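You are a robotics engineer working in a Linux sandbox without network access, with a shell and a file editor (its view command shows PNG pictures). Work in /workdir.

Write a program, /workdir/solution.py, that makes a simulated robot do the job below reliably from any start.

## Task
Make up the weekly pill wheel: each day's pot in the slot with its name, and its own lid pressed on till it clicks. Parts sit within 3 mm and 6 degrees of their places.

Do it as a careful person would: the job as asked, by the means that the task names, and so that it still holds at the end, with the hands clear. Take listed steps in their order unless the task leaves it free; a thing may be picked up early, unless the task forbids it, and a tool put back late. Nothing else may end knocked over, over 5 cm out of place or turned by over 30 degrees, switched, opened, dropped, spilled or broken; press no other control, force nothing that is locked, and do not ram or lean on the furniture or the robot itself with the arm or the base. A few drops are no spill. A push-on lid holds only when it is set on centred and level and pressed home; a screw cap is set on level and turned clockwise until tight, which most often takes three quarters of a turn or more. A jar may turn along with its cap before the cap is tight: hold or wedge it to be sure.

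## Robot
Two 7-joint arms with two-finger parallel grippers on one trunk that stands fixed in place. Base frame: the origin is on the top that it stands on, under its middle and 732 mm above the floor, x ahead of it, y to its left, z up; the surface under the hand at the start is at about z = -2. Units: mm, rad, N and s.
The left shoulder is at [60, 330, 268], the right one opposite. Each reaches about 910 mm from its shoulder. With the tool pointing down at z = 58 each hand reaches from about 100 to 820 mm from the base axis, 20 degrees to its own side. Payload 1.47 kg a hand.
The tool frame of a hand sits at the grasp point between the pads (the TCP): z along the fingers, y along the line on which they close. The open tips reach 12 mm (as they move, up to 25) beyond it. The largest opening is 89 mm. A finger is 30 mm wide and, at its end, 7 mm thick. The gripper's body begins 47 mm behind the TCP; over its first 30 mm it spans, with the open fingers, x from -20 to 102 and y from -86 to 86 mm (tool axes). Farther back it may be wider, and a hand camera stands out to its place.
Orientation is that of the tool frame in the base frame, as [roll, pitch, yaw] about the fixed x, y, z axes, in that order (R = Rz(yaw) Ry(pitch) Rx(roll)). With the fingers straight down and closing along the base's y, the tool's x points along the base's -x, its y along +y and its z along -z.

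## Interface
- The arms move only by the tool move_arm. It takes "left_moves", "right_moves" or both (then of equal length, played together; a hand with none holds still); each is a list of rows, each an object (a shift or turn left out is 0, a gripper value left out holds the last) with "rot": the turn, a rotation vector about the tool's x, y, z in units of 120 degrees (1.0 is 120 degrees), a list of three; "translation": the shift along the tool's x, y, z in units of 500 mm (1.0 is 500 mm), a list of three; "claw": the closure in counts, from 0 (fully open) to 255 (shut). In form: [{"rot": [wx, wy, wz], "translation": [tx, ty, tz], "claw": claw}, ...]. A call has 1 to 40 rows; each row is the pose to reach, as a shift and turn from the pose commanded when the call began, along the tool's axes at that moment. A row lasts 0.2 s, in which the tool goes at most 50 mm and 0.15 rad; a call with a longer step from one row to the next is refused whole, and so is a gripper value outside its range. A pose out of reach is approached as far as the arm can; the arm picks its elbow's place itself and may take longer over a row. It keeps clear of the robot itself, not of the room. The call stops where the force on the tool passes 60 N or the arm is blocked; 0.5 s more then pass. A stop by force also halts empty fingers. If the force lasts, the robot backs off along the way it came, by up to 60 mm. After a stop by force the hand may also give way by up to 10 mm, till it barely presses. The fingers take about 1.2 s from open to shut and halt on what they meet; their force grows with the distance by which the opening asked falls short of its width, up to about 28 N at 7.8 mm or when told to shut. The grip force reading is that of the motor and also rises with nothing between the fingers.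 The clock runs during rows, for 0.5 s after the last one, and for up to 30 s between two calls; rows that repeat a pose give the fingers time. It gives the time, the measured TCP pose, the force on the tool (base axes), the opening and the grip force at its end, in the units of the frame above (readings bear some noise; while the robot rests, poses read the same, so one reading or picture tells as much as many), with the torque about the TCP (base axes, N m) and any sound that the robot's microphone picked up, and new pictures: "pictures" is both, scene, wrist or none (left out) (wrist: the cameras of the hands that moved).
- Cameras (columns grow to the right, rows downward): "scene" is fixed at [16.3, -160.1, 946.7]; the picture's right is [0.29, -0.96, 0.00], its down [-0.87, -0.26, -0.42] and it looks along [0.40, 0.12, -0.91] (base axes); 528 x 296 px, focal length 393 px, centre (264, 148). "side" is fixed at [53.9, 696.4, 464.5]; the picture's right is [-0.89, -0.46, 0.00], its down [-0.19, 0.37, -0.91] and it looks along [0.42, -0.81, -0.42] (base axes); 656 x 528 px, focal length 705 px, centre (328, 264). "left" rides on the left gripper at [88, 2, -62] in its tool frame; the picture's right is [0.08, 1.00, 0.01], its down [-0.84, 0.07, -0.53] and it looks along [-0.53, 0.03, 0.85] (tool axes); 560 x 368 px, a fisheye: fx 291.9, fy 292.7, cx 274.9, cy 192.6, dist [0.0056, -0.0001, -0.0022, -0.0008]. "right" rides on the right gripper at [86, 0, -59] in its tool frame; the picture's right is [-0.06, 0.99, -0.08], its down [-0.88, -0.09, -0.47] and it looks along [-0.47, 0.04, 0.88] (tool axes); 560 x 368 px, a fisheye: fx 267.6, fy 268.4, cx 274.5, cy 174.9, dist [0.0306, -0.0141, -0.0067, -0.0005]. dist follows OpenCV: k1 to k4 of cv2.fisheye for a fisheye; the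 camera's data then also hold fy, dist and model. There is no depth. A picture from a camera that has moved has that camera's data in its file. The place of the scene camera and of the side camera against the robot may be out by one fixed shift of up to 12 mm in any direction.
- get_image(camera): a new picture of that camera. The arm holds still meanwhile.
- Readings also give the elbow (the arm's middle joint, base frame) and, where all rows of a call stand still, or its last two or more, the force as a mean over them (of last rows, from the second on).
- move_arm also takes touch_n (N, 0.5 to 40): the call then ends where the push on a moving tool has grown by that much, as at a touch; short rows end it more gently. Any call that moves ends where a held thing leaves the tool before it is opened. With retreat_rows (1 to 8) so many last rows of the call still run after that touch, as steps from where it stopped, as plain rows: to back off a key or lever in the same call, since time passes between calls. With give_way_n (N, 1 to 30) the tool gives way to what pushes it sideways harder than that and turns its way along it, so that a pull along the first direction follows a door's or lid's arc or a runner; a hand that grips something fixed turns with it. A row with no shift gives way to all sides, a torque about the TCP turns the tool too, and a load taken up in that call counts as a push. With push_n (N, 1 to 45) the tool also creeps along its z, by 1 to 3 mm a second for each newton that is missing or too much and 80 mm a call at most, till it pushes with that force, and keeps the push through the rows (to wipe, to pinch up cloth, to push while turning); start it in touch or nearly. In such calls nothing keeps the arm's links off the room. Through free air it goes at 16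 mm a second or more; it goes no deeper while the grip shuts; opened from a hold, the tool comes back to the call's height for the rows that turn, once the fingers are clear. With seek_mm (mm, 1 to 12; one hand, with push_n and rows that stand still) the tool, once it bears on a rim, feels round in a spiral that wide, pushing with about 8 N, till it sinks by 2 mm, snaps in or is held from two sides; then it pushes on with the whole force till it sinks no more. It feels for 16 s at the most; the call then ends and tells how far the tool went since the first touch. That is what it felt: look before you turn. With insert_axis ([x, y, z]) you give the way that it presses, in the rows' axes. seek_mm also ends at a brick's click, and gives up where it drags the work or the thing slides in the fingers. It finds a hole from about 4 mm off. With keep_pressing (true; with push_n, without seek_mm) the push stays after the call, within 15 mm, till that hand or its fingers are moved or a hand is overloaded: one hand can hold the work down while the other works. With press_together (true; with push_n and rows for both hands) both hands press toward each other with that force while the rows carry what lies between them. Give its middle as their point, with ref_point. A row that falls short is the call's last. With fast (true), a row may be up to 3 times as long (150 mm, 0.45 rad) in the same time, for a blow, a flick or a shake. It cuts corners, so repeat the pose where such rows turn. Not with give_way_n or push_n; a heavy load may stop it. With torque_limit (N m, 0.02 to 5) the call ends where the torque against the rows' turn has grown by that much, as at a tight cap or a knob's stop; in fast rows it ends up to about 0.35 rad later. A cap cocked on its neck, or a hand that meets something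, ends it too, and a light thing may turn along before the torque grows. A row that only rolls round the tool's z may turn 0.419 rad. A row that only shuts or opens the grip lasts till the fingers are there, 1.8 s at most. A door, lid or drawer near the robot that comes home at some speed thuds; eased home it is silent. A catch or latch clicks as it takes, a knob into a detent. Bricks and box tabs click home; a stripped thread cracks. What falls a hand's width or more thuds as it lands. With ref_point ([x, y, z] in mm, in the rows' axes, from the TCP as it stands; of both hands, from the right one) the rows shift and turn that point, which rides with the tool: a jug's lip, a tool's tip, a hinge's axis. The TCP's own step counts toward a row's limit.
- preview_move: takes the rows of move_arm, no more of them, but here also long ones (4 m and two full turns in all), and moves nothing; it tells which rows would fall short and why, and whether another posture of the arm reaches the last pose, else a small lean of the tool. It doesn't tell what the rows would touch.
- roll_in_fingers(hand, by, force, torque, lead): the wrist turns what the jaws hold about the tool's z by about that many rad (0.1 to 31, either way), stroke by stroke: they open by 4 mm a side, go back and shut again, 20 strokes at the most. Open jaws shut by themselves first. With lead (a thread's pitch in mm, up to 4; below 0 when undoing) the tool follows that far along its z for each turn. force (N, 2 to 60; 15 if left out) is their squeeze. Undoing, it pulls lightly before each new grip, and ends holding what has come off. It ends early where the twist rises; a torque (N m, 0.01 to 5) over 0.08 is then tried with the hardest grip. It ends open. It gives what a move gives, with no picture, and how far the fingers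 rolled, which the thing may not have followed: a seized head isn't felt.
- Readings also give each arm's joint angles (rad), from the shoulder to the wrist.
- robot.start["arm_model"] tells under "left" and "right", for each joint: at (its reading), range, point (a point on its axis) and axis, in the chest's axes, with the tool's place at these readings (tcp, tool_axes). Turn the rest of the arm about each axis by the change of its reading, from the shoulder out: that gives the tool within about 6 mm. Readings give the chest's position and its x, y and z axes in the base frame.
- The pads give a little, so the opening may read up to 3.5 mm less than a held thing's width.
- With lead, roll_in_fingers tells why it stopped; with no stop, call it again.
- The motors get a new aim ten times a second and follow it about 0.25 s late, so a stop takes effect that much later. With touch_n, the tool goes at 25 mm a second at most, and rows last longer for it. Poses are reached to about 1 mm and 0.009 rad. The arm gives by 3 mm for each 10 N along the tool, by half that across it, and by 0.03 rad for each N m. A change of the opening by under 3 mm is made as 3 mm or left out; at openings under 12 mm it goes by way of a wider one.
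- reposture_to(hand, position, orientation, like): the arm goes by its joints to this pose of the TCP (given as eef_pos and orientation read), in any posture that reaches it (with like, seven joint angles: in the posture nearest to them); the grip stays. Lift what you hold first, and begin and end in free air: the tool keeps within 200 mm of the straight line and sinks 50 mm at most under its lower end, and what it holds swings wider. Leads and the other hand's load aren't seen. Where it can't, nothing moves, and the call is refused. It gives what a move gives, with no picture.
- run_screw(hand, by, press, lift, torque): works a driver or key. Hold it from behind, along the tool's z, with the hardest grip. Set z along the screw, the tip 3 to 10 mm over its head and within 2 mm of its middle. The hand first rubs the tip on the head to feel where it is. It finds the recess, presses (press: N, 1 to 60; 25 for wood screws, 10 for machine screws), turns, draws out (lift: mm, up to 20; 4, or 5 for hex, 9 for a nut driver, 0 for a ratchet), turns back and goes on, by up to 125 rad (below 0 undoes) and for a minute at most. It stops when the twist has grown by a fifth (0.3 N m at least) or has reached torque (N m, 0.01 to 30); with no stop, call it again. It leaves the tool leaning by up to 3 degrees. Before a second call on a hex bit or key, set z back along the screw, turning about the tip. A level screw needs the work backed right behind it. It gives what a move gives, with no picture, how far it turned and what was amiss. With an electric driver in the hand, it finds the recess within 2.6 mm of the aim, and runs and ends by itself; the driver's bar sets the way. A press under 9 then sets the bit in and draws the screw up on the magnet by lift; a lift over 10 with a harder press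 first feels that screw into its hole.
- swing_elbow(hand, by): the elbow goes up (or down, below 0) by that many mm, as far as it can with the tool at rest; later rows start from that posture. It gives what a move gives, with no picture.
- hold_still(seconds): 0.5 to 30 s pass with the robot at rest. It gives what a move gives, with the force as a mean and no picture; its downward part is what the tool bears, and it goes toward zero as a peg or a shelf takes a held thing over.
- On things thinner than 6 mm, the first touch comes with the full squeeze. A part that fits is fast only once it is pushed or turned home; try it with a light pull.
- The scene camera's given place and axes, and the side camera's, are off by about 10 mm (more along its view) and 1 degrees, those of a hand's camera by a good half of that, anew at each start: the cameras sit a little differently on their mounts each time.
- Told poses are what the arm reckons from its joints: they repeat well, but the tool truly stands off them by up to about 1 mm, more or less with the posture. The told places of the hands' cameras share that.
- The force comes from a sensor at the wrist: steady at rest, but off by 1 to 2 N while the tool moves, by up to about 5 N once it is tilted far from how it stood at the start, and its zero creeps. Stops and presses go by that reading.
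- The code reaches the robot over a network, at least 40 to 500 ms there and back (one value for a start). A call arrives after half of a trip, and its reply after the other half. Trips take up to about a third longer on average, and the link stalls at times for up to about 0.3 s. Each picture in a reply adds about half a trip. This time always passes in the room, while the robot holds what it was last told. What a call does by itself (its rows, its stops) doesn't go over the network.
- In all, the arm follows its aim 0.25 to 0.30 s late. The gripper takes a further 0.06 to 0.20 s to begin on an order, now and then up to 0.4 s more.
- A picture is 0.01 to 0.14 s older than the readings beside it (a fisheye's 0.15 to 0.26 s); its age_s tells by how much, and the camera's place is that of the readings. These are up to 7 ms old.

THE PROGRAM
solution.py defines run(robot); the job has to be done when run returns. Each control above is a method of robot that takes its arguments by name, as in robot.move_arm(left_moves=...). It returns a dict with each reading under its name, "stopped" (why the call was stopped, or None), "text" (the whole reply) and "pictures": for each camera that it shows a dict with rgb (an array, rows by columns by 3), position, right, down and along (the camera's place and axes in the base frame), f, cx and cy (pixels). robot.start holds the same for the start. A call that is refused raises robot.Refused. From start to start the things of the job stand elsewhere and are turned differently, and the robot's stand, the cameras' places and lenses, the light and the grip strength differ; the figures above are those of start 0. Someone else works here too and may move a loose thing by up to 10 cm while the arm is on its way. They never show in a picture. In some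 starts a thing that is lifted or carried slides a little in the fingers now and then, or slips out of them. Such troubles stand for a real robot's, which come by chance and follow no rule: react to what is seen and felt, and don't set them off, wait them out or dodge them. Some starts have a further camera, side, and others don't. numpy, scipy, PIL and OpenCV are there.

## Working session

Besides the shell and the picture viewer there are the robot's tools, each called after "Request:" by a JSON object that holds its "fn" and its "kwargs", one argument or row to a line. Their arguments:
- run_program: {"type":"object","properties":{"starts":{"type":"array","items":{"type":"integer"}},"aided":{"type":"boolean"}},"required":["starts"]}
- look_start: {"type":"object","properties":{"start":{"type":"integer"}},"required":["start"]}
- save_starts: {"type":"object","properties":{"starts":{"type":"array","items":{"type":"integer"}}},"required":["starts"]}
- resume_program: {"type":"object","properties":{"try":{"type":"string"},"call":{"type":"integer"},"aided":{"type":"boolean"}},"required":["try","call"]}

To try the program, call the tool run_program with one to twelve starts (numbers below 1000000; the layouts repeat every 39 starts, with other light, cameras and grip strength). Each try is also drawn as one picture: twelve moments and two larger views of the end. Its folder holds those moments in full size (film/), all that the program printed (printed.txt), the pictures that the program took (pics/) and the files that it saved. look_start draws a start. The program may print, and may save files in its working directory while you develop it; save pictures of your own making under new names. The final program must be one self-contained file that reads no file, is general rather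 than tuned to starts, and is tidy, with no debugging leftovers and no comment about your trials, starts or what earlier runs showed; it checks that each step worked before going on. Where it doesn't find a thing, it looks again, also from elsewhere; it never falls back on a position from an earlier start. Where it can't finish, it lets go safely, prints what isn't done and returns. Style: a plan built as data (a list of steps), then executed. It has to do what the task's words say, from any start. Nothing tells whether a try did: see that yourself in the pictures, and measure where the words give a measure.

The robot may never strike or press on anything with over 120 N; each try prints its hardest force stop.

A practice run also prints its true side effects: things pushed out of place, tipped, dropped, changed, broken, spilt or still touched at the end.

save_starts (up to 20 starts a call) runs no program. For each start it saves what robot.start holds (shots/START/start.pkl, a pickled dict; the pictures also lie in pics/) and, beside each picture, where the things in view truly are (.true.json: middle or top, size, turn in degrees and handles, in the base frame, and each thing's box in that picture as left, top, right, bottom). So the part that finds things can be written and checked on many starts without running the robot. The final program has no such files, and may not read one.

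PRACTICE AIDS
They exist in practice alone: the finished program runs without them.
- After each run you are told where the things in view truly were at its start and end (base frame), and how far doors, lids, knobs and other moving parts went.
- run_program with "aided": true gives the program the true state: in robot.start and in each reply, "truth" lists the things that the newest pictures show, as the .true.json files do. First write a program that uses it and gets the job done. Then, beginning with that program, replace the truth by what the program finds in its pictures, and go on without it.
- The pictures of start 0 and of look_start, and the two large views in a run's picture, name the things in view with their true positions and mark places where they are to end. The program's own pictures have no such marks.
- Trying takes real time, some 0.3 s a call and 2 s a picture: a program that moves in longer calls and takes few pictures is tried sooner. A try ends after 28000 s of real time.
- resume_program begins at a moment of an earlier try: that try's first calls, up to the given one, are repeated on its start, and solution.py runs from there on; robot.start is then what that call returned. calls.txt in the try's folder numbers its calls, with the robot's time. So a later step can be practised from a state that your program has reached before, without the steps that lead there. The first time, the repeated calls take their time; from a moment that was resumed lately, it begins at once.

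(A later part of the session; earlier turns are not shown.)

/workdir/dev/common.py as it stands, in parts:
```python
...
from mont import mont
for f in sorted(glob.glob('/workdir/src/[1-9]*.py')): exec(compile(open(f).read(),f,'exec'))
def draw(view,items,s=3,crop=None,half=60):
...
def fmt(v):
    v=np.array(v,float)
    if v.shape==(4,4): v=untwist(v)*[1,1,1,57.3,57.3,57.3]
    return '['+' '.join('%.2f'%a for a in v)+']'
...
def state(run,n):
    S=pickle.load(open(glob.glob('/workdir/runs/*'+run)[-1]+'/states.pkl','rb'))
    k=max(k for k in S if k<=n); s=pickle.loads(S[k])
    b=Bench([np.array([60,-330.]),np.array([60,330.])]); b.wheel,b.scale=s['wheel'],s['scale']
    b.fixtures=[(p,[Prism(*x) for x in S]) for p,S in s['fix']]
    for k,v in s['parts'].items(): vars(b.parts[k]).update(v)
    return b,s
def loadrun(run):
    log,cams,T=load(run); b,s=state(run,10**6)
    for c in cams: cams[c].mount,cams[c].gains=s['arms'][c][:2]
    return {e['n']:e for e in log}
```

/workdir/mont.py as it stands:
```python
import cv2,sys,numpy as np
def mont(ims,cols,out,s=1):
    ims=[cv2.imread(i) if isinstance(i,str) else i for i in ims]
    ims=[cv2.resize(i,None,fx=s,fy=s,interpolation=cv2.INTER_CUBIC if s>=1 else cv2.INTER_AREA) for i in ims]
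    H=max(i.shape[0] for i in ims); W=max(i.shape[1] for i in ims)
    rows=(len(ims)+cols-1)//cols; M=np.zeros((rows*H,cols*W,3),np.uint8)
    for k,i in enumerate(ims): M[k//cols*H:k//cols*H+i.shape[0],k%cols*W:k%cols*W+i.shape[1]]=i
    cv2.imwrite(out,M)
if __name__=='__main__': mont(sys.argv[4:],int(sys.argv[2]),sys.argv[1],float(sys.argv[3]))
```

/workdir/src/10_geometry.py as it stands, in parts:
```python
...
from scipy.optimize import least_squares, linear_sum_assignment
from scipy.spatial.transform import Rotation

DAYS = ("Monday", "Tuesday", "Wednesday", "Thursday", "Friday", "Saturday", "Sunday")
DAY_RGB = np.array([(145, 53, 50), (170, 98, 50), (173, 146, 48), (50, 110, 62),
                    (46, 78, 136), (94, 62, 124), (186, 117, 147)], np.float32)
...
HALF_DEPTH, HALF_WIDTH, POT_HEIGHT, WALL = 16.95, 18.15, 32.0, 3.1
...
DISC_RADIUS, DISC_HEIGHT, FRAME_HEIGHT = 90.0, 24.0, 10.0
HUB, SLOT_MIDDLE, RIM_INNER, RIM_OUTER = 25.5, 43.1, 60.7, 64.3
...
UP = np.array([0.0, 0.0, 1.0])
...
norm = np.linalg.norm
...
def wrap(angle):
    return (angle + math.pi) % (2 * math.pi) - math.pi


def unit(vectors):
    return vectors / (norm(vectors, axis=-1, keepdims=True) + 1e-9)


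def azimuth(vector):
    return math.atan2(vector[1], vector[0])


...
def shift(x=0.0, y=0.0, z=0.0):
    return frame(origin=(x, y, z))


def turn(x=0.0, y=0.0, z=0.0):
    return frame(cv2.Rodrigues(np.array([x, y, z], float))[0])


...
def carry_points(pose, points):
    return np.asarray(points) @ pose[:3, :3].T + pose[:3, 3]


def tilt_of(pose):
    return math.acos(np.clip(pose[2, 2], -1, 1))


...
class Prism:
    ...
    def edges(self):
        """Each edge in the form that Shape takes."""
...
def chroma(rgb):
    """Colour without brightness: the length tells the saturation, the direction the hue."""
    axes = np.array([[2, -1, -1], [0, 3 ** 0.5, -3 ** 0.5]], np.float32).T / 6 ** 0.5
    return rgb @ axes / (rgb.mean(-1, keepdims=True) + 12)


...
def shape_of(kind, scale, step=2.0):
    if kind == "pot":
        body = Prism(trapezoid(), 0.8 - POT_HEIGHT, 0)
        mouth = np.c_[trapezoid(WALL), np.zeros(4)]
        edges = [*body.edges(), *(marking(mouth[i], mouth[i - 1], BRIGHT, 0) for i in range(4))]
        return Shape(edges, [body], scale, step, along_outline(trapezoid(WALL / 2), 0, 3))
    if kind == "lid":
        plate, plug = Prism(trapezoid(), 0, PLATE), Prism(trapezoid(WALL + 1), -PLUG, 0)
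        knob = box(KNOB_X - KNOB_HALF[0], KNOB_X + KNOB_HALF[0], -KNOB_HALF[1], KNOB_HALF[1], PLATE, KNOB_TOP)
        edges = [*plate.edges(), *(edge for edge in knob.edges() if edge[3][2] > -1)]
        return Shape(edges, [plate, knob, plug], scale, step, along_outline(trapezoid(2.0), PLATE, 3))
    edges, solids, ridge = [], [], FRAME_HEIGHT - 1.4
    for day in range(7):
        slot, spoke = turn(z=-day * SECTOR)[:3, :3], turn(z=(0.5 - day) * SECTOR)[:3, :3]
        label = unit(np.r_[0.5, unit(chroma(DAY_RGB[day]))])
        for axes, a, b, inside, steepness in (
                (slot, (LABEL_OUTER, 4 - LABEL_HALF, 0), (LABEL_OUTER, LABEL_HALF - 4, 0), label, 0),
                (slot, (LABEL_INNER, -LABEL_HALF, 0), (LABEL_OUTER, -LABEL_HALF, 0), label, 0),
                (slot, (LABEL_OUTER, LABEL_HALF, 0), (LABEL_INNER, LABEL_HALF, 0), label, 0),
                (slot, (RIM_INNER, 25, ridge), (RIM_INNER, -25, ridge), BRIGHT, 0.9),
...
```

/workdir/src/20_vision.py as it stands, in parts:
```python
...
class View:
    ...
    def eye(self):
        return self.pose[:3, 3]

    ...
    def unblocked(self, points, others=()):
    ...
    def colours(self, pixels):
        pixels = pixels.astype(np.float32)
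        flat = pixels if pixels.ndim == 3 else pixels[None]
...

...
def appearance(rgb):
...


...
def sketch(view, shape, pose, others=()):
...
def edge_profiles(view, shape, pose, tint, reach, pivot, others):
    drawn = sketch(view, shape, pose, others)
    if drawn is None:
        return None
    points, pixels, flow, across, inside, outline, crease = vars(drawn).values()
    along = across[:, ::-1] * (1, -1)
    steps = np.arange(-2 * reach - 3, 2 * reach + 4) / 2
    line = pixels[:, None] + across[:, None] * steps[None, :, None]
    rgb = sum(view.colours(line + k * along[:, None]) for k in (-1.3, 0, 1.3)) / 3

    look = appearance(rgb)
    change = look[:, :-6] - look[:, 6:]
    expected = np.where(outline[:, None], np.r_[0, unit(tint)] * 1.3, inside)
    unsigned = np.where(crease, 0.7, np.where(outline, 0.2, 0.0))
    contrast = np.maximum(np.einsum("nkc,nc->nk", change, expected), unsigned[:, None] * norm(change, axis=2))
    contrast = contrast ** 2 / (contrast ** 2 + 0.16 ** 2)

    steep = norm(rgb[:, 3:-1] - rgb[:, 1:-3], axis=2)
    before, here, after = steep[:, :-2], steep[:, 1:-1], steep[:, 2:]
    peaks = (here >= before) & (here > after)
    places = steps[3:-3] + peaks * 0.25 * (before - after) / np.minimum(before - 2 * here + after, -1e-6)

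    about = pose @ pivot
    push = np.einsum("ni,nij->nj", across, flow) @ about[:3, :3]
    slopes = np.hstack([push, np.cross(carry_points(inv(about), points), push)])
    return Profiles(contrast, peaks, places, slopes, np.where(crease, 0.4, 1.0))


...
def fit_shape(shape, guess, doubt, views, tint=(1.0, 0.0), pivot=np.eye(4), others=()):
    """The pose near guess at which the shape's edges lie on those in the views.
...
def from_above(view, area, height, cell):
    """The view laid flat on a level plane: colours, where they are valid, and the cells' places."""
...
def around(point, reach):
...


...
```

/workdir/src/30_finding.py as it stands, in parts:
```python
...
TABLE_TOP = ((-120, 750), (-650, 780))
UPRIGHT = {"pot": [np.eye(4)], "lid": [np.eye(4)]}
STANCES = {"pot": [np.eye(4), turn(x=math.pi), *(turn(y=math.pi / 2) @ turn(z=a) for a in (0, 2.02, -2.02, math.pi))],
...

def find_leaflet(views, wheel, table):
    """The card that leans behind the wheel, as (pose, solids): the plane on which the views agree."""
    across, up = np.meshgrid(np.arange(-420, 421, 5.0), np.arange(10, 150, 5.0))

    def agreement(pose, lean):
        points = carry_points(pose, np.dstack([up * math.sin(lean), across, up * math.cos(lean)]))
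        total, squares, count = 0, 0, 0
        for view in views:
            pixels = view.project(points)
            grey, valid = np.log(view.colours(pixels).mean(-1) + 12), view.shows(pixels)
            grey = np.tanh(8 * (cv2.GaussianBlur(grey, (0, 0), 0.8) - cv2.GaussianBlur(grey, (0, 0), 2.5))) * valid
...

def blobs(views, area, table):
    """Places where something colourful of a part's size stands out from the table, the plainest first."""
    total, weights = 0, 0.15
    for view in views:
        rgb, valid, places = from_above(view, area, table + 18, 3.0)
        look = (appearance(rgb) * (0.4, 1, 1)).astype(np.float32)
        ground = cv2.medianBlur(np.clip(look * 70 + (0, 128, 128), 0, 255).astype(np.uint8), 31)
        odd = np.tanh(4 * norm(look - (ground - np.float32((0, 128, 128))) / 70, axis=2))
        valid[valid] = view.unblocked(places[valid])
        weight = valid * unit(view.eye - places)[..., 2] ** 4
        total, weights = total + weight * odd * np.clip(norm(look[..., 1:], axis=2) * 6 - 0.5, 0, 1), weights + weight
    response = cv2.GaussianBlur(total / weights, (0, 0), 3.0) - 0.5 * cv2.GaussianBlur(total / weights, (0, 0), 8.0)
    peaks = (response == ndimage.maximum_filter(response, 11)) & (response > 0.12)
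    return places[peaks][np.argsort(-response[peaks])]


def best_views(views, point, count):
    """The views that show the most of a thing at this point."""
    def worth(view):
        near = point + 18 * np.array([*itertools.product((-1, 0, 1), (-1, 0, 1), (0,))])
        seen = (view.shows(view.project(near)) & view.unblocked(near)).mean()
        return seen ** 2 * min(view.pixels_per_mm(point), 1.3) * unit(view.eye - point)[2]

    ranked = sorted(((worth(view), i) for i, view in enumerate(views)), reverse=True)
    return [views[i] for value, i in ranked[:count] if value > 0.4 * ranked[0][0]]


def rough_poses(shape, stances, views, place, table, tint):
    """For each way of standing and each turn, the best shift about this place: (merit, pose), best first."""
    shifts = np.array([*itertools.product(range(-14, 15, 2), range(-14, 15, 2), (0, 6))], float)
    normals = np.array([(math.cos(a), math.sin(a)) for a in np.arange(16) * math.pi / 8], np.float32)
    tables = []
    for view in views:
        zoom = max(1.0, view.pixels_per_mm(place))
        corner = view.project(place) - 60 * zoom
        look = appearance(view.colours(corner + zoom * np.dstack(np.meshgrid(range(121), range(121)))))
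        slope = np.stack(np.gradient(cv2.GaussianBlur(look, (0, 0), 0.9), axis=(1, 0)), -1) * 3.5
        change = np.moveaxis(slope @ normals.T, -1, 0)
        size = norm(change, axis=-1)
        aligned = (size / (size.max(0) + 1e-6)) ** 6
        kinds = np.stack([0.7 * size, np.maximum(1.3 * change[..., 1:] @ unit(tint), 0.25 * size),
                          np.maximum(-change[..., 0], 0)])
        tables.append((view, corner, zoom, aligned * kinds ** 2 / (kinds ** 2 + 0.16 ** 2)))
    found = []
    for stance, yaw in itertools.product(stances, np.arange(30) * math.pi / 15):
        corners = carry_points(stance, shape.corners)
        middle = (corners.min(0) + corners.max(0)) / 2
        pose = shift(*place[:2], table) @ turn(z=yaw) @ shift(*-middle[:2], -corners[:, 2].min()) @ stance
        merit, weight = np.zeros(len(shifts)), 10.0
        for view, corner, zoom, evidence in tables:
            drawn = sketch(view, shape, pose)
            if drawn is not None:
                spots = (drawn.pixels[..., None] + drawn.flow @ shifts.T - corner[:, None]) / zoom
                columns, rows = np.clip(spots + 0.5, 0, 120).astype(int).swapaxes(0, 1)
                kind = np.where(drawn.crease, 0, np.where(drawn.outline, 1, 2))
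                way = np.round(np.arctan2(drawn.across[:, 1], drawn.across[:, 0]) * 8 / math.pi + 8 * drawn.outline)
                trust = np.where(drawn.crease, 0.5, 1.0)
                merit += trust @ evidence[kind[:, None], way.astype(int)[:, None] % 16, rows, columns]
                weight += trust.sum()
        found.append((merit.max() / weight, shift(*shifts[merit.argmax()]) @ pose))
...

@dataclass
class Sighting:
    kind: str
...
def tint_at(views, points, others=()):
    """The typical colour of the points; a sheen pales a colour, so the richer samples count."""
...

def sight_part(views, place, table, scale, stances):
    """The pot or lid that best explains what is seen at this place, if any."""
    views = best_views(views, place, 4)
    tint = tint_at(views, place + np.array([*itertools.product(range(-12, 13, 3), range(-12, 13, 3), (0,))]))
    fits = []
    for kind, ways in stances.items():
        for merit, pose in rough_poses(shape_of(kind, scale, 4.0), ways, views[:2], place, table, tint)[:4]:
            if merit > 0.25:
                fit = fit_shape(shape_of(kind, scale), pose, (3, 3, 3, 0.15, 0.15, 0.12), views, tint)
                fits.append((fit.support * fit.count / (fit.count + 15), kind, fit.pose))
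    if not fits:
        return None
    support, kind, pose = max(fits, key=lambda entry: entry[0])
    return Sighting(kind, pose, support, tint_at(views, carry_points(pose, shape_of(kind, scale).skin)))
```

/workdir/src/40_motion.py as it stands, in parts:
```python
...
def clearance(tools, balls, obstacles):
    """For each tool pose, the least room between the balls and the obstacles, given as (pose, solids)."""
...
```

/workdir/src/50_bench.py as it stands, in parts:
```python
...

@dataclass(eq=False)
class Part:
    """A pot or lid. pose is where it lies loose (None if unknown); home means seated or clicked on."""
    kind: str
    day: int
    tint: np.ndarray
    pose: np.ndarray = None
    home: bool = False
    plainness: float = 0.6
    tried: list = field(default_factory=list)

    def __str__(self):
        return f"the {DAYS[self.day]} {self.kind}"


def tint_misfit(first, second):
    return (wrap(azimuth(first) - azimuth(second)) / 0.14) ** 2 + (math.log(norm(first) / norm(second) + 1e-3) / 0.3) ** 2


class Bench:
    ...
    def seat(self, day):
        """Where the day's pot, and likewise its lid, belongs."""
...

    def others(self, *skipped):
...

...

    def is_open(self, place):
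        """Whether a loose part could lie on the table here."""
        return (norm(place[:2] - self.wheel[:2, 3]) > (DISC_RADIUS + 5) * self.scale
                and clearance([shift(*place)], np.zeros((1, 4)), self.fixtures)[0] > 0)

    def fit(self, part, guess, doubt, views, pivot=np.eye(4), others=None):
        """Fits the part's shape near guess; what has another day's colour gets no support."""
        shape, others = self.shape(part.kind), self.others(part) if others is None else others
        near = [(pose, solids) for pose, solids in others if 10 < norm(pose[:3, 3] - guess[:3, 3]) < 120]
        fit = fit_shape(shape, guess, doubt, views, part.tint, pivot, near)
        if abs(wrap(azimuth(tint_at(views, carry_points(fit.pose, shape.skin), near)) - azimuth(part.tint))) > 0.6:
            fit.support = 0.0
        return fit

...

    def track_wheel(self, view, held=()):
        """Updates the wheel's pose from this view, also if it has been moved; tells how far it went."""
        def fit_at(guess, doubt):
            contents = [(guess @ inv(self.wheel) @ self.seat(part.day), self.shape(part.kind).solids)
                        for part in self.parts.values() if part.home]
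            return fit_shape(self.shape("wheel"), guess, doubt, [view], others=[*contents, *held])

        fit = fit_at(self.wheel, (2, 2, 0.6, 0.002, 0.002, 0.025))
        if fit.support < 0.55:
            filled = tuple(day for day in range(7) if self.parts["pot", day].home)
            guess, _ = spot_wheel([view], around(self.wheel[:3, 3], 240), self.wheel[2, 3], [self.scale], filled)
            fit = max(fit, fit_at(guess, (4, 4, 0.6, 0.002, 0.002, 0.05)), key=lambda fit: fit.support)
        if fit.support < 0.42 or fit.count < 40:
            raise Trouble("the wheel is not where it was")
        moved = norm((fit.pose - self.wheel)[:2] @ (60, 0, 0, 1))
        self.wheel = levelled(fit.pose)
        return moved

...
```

```bash
cd /workdir && cat > dev/ed.py <<'E'
def sub(path,old,new):
    p='/workdir/src/'+path; s=open(p).read(); assert s.count(old)==1,(s.count(old),old); open(p,'w').write(s.replace(old,new))
def between(path,a,b,new):
    p='/workdir/src/'+path; s=open(p).read(); assert s.count(a)==1,(s.count(a),a); i=s.index(a); j=s.index(b,i+len(a)) if b else len(s); open(p,'w').write(s[:i]+new+s[j:])
G,V,F,M,B,J='10_geometry.py 20_vision.py 30_finding.py 40_motion.py 50_bench.py 60_job.py'.split()
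E
cd dev && python3 - <<'E'
from ed import *
sub(G,"from scipy.spatial.transform","from scipy.spatial import ConvexHull\nfrom scipy.spatial.transform")
sub(G,'''        edges = [*plate.edges(), *(edge for edge in knob.edges() if edge[3][2] > -1)]
''','''        edges = [*plate.edges(), *(edge for edge in knob.edges() if edge[3][2] > -1)]
        edges += [(a, b, unit(0.6 * side - UP), -UP, None) for a, b, side, end, _ in plug.edges() if end[2] == -1]
''')
between(F,'UPRIGHT = {','\n\ndef find_leaflet','''TUMBLED = 0.8  # the tilt from which a part counts as fallen over
''')
between(F,'def blobs(','def best_views','''def blobs(views, area, level, tint=None):
    """Places where something colourful of a part's size stands out on this level, the plainest first."""
    total, weights = 0, 0.15
    for view in views:
        rgb, valid, places = from_above(view, area, level + 18, 3.0)
        look = (appearance(rgb) * (0.4, 1, 1)).astype(np.float32)
        ground = cv2.medianBlur(np.clip(look * 70 + (0, 128, 128), 0, 255).astype(np.uint8), 31)
        odd = np.tanh(4 * norm(look - (ground - np.float32((0, 128, 128))) / 70, axis=2))
        if tint is not None:
            odd *= np.exp(-(wrap(np.arctan2(look[..., 2], look[..., 1]) - azimuth(tint)) / 0.45) ** 4)
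        valid[valid] = view.unblocked(places[valid])
        weight = valid * unit(view.eye - places)[..., 2] ** 4
        total, weights = total + weight * odd * np.clip(norm(look[..., 1:], axis=2) * 6 - 0.5, 0, 1), weights + weight
    response = cv2.GaussianBlur(total / weights, (0, 0), 3.0) - 0.5 * cv2.GaussianBlur(total / weights, (0, 0), 8.0)
    peaks = (response == ndimage.maximum_filter(response, 11)) & (response > 0.08)
    return places[peaks][np.argsort(-response[peaks])]


@lru_cache(maxsize=None)
def tumbled_stances(kind):
    """The turns that lay a part on each of the other faces that it can rest on."""
    shape = shape_of(kind, 1.0)
    faces, centre = np.unique(ConvexHull(shape.corners).equations.round(4), axis=0), shape.solids[0].corners.mean(0)
    stances = []
    for *normal, offset in faces:
        foot = centre - np.multiply(normal, np.dot(normal, centre) + offset)
        stance = turn(y=math.acos(-normal[2])) @ turn(z=-azimuth(normal))
        if (faces[:, :3] @ foot + faces[:, 3]).max() < 0.02 and tilt_of(stance) > 1.3:
            stances.append(stance)
    return stances


''')
sub(F,"def rough_poses(shape, stances, views, place, table, tint):","def rough_poses(shape, stances, views, place, level, tint, others):")
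sub(F,"pose = shift(*place[:2], table) @","pose = shift(*place[:2], level) @")
sub(F,"drawn = sketch(view, shape, pose)\n","drawn = sketch(view, shape, pose, others)\n")
between(F,'def sight_part(',None,'''def sight_part(views, place, level, scale, stances, tint=None, others=()):
    """The pot or lid that best explains what is seen at this place, if any."""
    views, fits = best_views(views, place, 4), []
    if tint is None:
        tint = tint_at(views, place + np.array([*itertools.product(range(-12, 13, 3), range(-12, 13, 3), (0,))]))
    for kind, ways in stances.items():
        rough = rough_poses(shape_of(kind, scale, 4.0), ways, views[:2], place, level, tint, others)
        for merit, pose in rough[:3 + len(ways)]:
            if merit > 0.22:
                fit = fit_shape(shape_of(kind, scale), pose, (3, 3, 3, 0.15, 0.15, 0.12), views, tint, others=others)
                fits.append((fit.support * fit.count / (fit.count + 15), kind, fit.pose))
    if not fits:
        return None
    support, kind, pose = max(fits, key=lambda entry: entry[0])
    return Sighting(kind, pose, support, tint_at(views, carry_points(pose, shape_of(kind, scale).skin), others))


''')
E
python3 - <<'E'
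import sys; sys.path.insert(0,'/workdir/dev')
from common import *
for k in ('pot','lid'): print(k,[round(57.3*tilt_of(s)) for s in tumbled_stances(k)])
L=loadrun('011_start83'); b,s=state('011_start83',94); b0,_=state('011_start83',146)
views=[e['view'] for n,e in L.items() if 2<n<=94]
pl=blobs(views,around((391,-305),80),b.table); print(pl[:3])
P=pl[0]; seen=sight_part(views,P,b.table,b.scale,{'lid':[np.eye(4)]}); print(seen and (fmt(seen.pose),seen.support,57.3*azimuth(seen.tint),norm(seen.tint)))
cv2.imwrite('/workdir/v/a.png',np.hstack([draw(v,[(b.shape('lid'),seen.pose)],s=3,crop=P,half=50) for v in best_views(views,P,4)]))
E
```

```text
pot [90, 90, 90, 180, 90]
lid [90, 105, 90, 90, 113, 113, 149, 180, 149, 139, 90]
[[ 470.         -256.           17.01797318]
 [ 392.         -304.           17.01797318]
 [ 425.         -382.           17.01797318]]
('[481.78 -258.08 11.63 0.55 -0.78 -35.08]', 0.6279573987052625, -134.97294875617817, np.float64(0.732425304389393))
```

View /workdir/v/a.png

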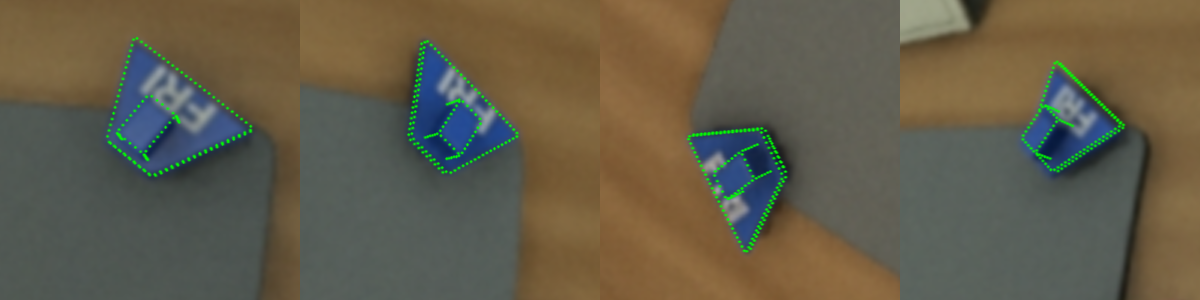

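```bash
cd /workdir/dev && python3 - <<'E'
from ed import *
between(F,'    faces, centre = np.unique','    return stances','''    faces, stances = np.unique(ConvexHull(shape.corners).equations.round(4), axis=0), []
    middles = shape.solids[0].corners.mean(0) + (-2 * UP, 2 * UP)
    for *normal, offset in faces:
        feet = middles - np.outer(middles @ normal + offset, normal)
        stance = turn(y=math.acos(-normal[2])) @ turn(z=-azimuth(normal))
        if (feet @ faces[:, :3].T + faces[:, 3]).max() < 0.02 and tilt_of(stance) > 1.3:
            stances.append(stance)
''')
E
python3 - <<'E'
import sys; sys.path.insert(0,'/workdir/dev')
from common import *
for k in ('pot','lid'): print(k,[round(57.3*tilt_of(s)) for s in tumbled_stances(k)])
L=loadrun('011_start83'); b,s=state('011_start83',94); b0,_=state('011_start83',146)
views=[e['view'] for n,e in L.items() if 2<n<=94]
pl=blobs(views,around((391,-305),80),b.table)
P=pl[1]; seen=sight_part(views,P,b.table,b.scale,{'lid':[np.eye(4)]}); print(seen and (fmt(seen.pose),seen.support,57.3*azimuth(seen.tint),norm(seen.tint)))
cv2.imwrite('/workdir/v/a.png',np.hstack([draw(v,[(b.shape('lid'),seen.pose)],s=3,crop=P,half=50) for v in best_views(views,P,4)]))
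E
```

```text
pot [90, 90, 90, 180, 90]
lid [105, 113, 113, 149, 180, 149, 139]
('[391.02 -302.94 9.65 14.72 15.48 -100.53]', 0.3377371224479384, -13.870010164838094, np.float64(0.3985052181109518))
```

View /workdir/v/a.png

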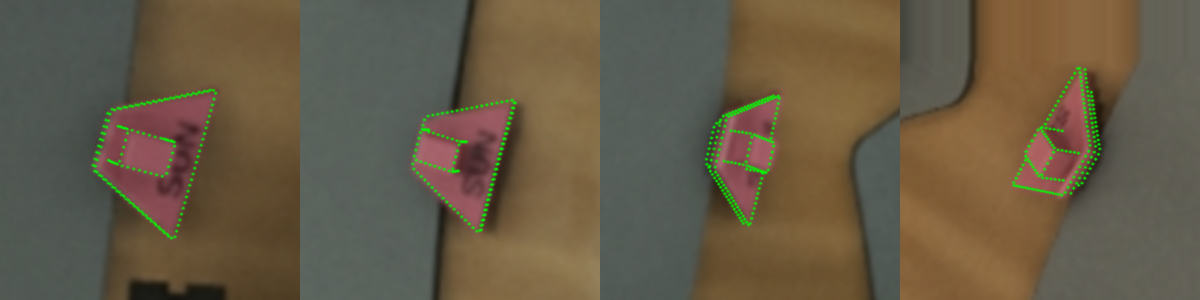

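```bash
cd /workdir/dev && python3 - <<'E'
from ed import *
sub(V,'''@dataclass
class Profiles:''','''def unlikeness(look, tint):
    """How far a colour is from being the tint, or a richer one of the same hue."""
    along, across = look[..., 1:] @ unit(tint), look[..., 1:] @ (unit(tint)[::-1] * (1, -1))
    return np.hypot(np.maximum(norm(tint) - along, 0), across)


@dataclass
class Profiles:''')
between(V,'    look = appearance(rgb)\n    change','    contrast = contrast ** 2','''    look = appearance(rgb)
    change, foreign = look[:, :-6] - look[:, 6:], unlikeness(look, tint)
    expected = np.where(outline[:, None], 1.3 * (foreign[:, 6:] - foreign[:, :-6]), np.einsum("nkc,nc->nk", change, inside))
    contrast = np.maximum(expected, np.where(crease, 0.7, 0.2 * outline)[:, None] * norm(change, axis=2))
''')
between(F,'        slope = np.stack(np.gradient','        tables.append','''        look = cv2.GaussianBlur(np.dstack([look, unlikeness(look, tint)]).astype(np.float32), (0, 0), 0.9)
        change = np.moveaxis(3.5 * np.stack(np.gradient(look, axis=(1, 0)), -1) @ normals.T, -1, 0)
        size = norm(change[..., :3], axis=-1)
        aligned = (size / (size.max(0) + 1e-6)) ** 6
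        kinds = np.stack([0.7 * size, np.maximum(-1.3 * change[..., 3], 0.25 * size), np.maximum(-change[..., 0], 0)])
''')
between(B,'@dataclass(eq=False)','def tint_misfit','''@dataclass(eq=False)
class Part:
    """A pot or lid. pose is where it lies loose, None if it is lost; home means seated or clicked on."""
    kind: str
    day: int
    tint: np.ndarray
    pose: np.ndarray = None
    last_place: np.ndarray = None
    home: bool = False
    tried: list = field(default_factory=list)

    def __str__(self):
        return f"the {DAYS[self.day]} {self.kind}"

    def lose(self, pose):
        self.pose, self.last_place, self.home = None, pose[:3, 3].copy(), False


''')
between(B,'    def is_open(self','    def fit(self','''    def levels(self):
        """The heights at which a loose part can lie, each with its range of distances from the wheel's middle."""
        floor, rim = self.wheel[2, 3], DISC_RADIUS * self.scale
        yield self.table, rim + 4, math.inf
        yield floor, 0, rim + 4
        if any(part.home for part in self.parts.values()):
            yield floor + (POT_HEIGHT - 3) * self.scale, 0, RIM_OUTER * self.scale + 8

    def places(self, views, area, level, inner, outer, tint=None):
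        return [place for place in blobs(views, area, level, tint) if inner <= norm(place[:2] - self.wheel[:2, 3]) < outer
                and clearance([shift(*place)], np.zeros((1, 4)), self.fixtures)[0] > -8]

    def near(self, place, *skipped):
        return [(pose, solids) for pose, solids in self.others(*skipped) if norm(pose[:3, 3] - place) < 120]

''')
between(B,'    def fit(self','    def track_wheel','''    def fit(self, part, guess, doubt, views, pivot=np.eye(4), held=()):
        """Fits the part's shape near guess; what has another day's colour gets no support."""
        shape, near = self.shape(part.kind), [*held, *self.near(guess[:3, 3], part, self.parts["pot", part.day])]
        fit = fit_shape(shape, guess, doubt, views, part.tint, pivot, near)
        if hue_gap(tint_at(views, carry_points(fit.pose, shape.skin), near), part.tint) > 0.6:
            fit.support = 0.0
        return fit

    def find_parts(self):
        """Notes where the parts stand on the table, telling the days apart by their colours."""
        sightings = []
        for place in self.places(self.views, TABLE_TOP, *next(self.levels()))[:45]:
            if not any(seen.support > 0.5 and norm(seen.pose[:2, 3] - place[:2]) < 22 for seen in sightings):
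                seen = sight_part(self.views, place, self.table, self.scale, {"pot": [np.eye(4)], "lid": [np.eye(4)]})
                if seen and seen.support > 0.4:
                    sightings.append(seen)
        sightings, parts = distinct(sightings), list(self.parts.values())
        costs = np.full((len(parts), len(sightings) + len(parts)), 22.0)
        for (row, part), (column, seen) in itertools.product(enumerate(parts), enumerate(sightings)):
            doubt = 100 * max(0.0, 0.52 - seen.support) + 100 * (seen.kind != part.kind)
            costs[row, column] = tint_misfit(seen.tint, part.tint) + doubt
        for row, column in zip(*linear_sum_assignment(costs)):
            if column < len(sightings):
                parts[row].pose, parts[row].tint = sightings[column].pose, sightings[column].tint

    def search(self, part, views, area):
        """Sightings that may be this part, on the table or the wheel and any way up, the likeliest first."""
        sightings = []
        for level, inner, outer in self.levels():
            places = self.places(views, area, level, inner, outer, part.tint)
            loose = [other.pose[:2, 3] for other in self.parts.values() if other.pose is not None and not other.home]
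            for place in [place for place in places if all(norm(place[:2] - other) > 16 for other in loose)][:6]:
                for stances, doubt in (([np.eye(4)], 0), (tumbled_stances(part.kind), 0.08)):
                    seen = sight_part(views, place, level, self.scale, {part.kind: stances}, part.tint, self.near(place))
                    if seen and not self.is_another(part, seen, views):
                        seen.support -= doubt
                        sightings.append(seen)
                        if seen.support > 0.6:
                            return [seen]
        return distinct(seen for seen in sightings if seen.support > 0.3)

    def is_another(self, part, seen, views):
        """Whether the sighting is better explained by its colour, or by a part that is known to be there."""
        for other in self.parts.values():
            pose = self.seat(other.day) if other.home else other.pose
            if pose is not None and norm((pose - seen.pose)[:2, 3]) < 24 and abs(pose - seen.pose)[2, 3] < 30:
                if other.day != part.day and hue_gap(seen.tint, other.tint) < hue_gap(seen.tint, part.tint):
                    return True
                if other.day == part.day and self.fit(other, pose, SLIGHT_DOUBT, views).support > seen.support:
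                    return True
        return hue_gap(seen.tint, part.tint) > 0.4

''')
sub(B,'''def tint_misfit(first, second):
    return (wrap(azimuth(first) - azimuth(second)) / 0.14) ** 2 + (math.log(norm(first) / norm(second) + 1e-3) / 0.3) ** 2
''','''def hue_gap(first, second):
    return abs(wrap(azimuth(first) - azimuth(second)))


def tint_misfit(first, second):
    return (hue_gap(first, second) / 0.14) ** 2 + (math.log(norm(first) / norm(second) + 1e-3) / 0.3) ** 2


def distinct(sightings):
    """The best sighting at each place, the best of all first."""
    kept = []
    for seen in sorted(sightings, key=lambda seen: -seen.support):
        if all(norm((other.pose - seen.pose)[:2, 3]) > 26 for other in kept):
            kept.append(seen)
    return kept
''')
sub(B,'''@dataclass(eq=False)
class Part''','''SLIGHT_DOUBT = (1, 1, 1, 0.02, 0.02, 0.02)


@dataclass(eq=False)
class Part''')
E
cat > t14.py <<'E'
from common import *
import re
rec=[]; _s=sight_part
def sight_part(*a,**k):
    r=_s(*a,**k); rec.append(r); return r
for run in sys.argv[1:]:
    L=loadrun(run); tr=[l for l in open('/workdir/runs/%s/trace.txt'%run) if 'find the pots' in l][0]; n=int(tr.split()[0])
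    b,s=state(run,n)
    for p in b.parts.values(): p.pose=None; p.tint=chroma(DAY_RGB[p.day])
    b.views=[e['view'] for k,e in L.items() if 2<k<=n]; rec.clear(); t=time.time(); b.find_parts()
    R=distinct([r for r in rec if r]); true=[r for r in R if any(p.pose is r.pose for p in b.parts.values())]
    print(run,'%.0fs'%(time.time()-t),len(true),'true',['%.2f'%r.support for r in true[-4:]],'false',['%.2f %s'%(r.support,r.pose[:2,3].round()) for r in R if not any(r is x for x in true)][:3],flush=True)
E
(python3 t14.py 011_start{78,80,81,82,83,84} > /tmp/a & python3 t14.py 011_start{85,86,87,88,90,94} > /tmp/b; wait; cat /tmp/a /tmp/b)
```

```text
011_start78 41s 0 true [] false []
011_start80 31s 0 true [] false []
011_start81 40s 0 true [] false []
011_start82 37s 0 true [] false []
011_start83 40s 0 true [] false []
011_start84 32s 0 true [] false []
011_start85 43s 0 true [] false []
011_start86 32s 0 true [] false []
011_start87 33s 0 true [] false []
011_start88 36s 0 true [] false []
011_start90 39s 0 true [] false []
011_start94 35s 0 true [] false []
```

```bash
cd /workdir/dev && sed -i 's/^for run in sys.argv/import common; common.sight_part=sight_part\nfor run in sys.argv/' t14.py && export OMP_NUM_THREADS=1 OPENBLAS_NUM_THREADS=1 && (python3 t14.py 011_start{78,80,81,82,83,84} > /tmp/a & python3 t14.py 011_start{85,86,87,88,90,94} > /tmp/b; wait; cat /tmp/a /tmp/b)
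```

```text
011_start78 19s 14 true ['0.58', '0.57', '0.55', '0.48'] false ['0.38 [76. -8.]', '0.30 [ 730. -322.]', '0.27 [ 359. -132.]']
011_start80 15s 14 true ['0.58', '0.55', '0.54', '0.53'] false ['0.37 [158. 310.]', '0.36 [  81. -565.]', '0.31 [ 144. -637.]']
011_start81 16s 14 true ['0.55', '0.54', '0.52', '0.50'] false ['0.28 [ -5. 247.]', '0.26 [287. 377.]', '0.25 [ 322. -467.]']
011_start82 17s 14 true ['0.53', '0.53', '0.52', '0.47'] false ['0.38 [ 96. 451.]', '0.33 [ 19. 164.]', '0.31 [ 110. -409.]']
011_start83 20s 14 true ['0.57', '0.57', '0.52', '0.49'] false ['0.37 [ 220. -568.]', '0.34 [244. 411.]', '0.29 [ 313. -597.]']
011_start84 16s 14 true ['0.62', '0.62', '0.61', '0.56'] false ['0.36 [681. 198.]', '0.35 [704. 182.]', '0.34 [ 695. -544.]']
011_start85 22s 14 true ['0.59', '0.57', '0.55', '0.51'] false ['0.35 [ 21. 172.]', '0.33 [ 21. 453.]', '0.32 [ 58. 746.]']
011_start86 15s 14 true ['0.56', '0.54', '0.52', '0.51'] false ['0.37 [ 58. 469.]', '0.27 [ 267. -409.]', '0.27 [ 275. -326.]']
011_start87 15s 14 true ['0.54', '0.53', '0.48', '0.44'] false ['0.39 [  76. -645.]', '0.38 [737. 169.]', '0.31 [ 141. -653.]']
011_start88 19s 14 true ['0.59', '0.58', '0.49', '0.48'] false ['0.31 [ 166. -426.]', '0.29 [334. 476.]', '0.27 [ 234. -417.]']
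011_start90 17s 14 true ['0.60', '0.60', '0.50', '0.44'] false ['0.38 [112. 665.]', '0.36 [414. 605.]', '0.32 [ 240. -208.]']
011_start94 16s 14 true ['0.53', '0.51', '0.49', '0.46'] false ['0.35 [159. 268.]', '0.35 [81. -1.]', '0.33 [ 211. -573.]']
```

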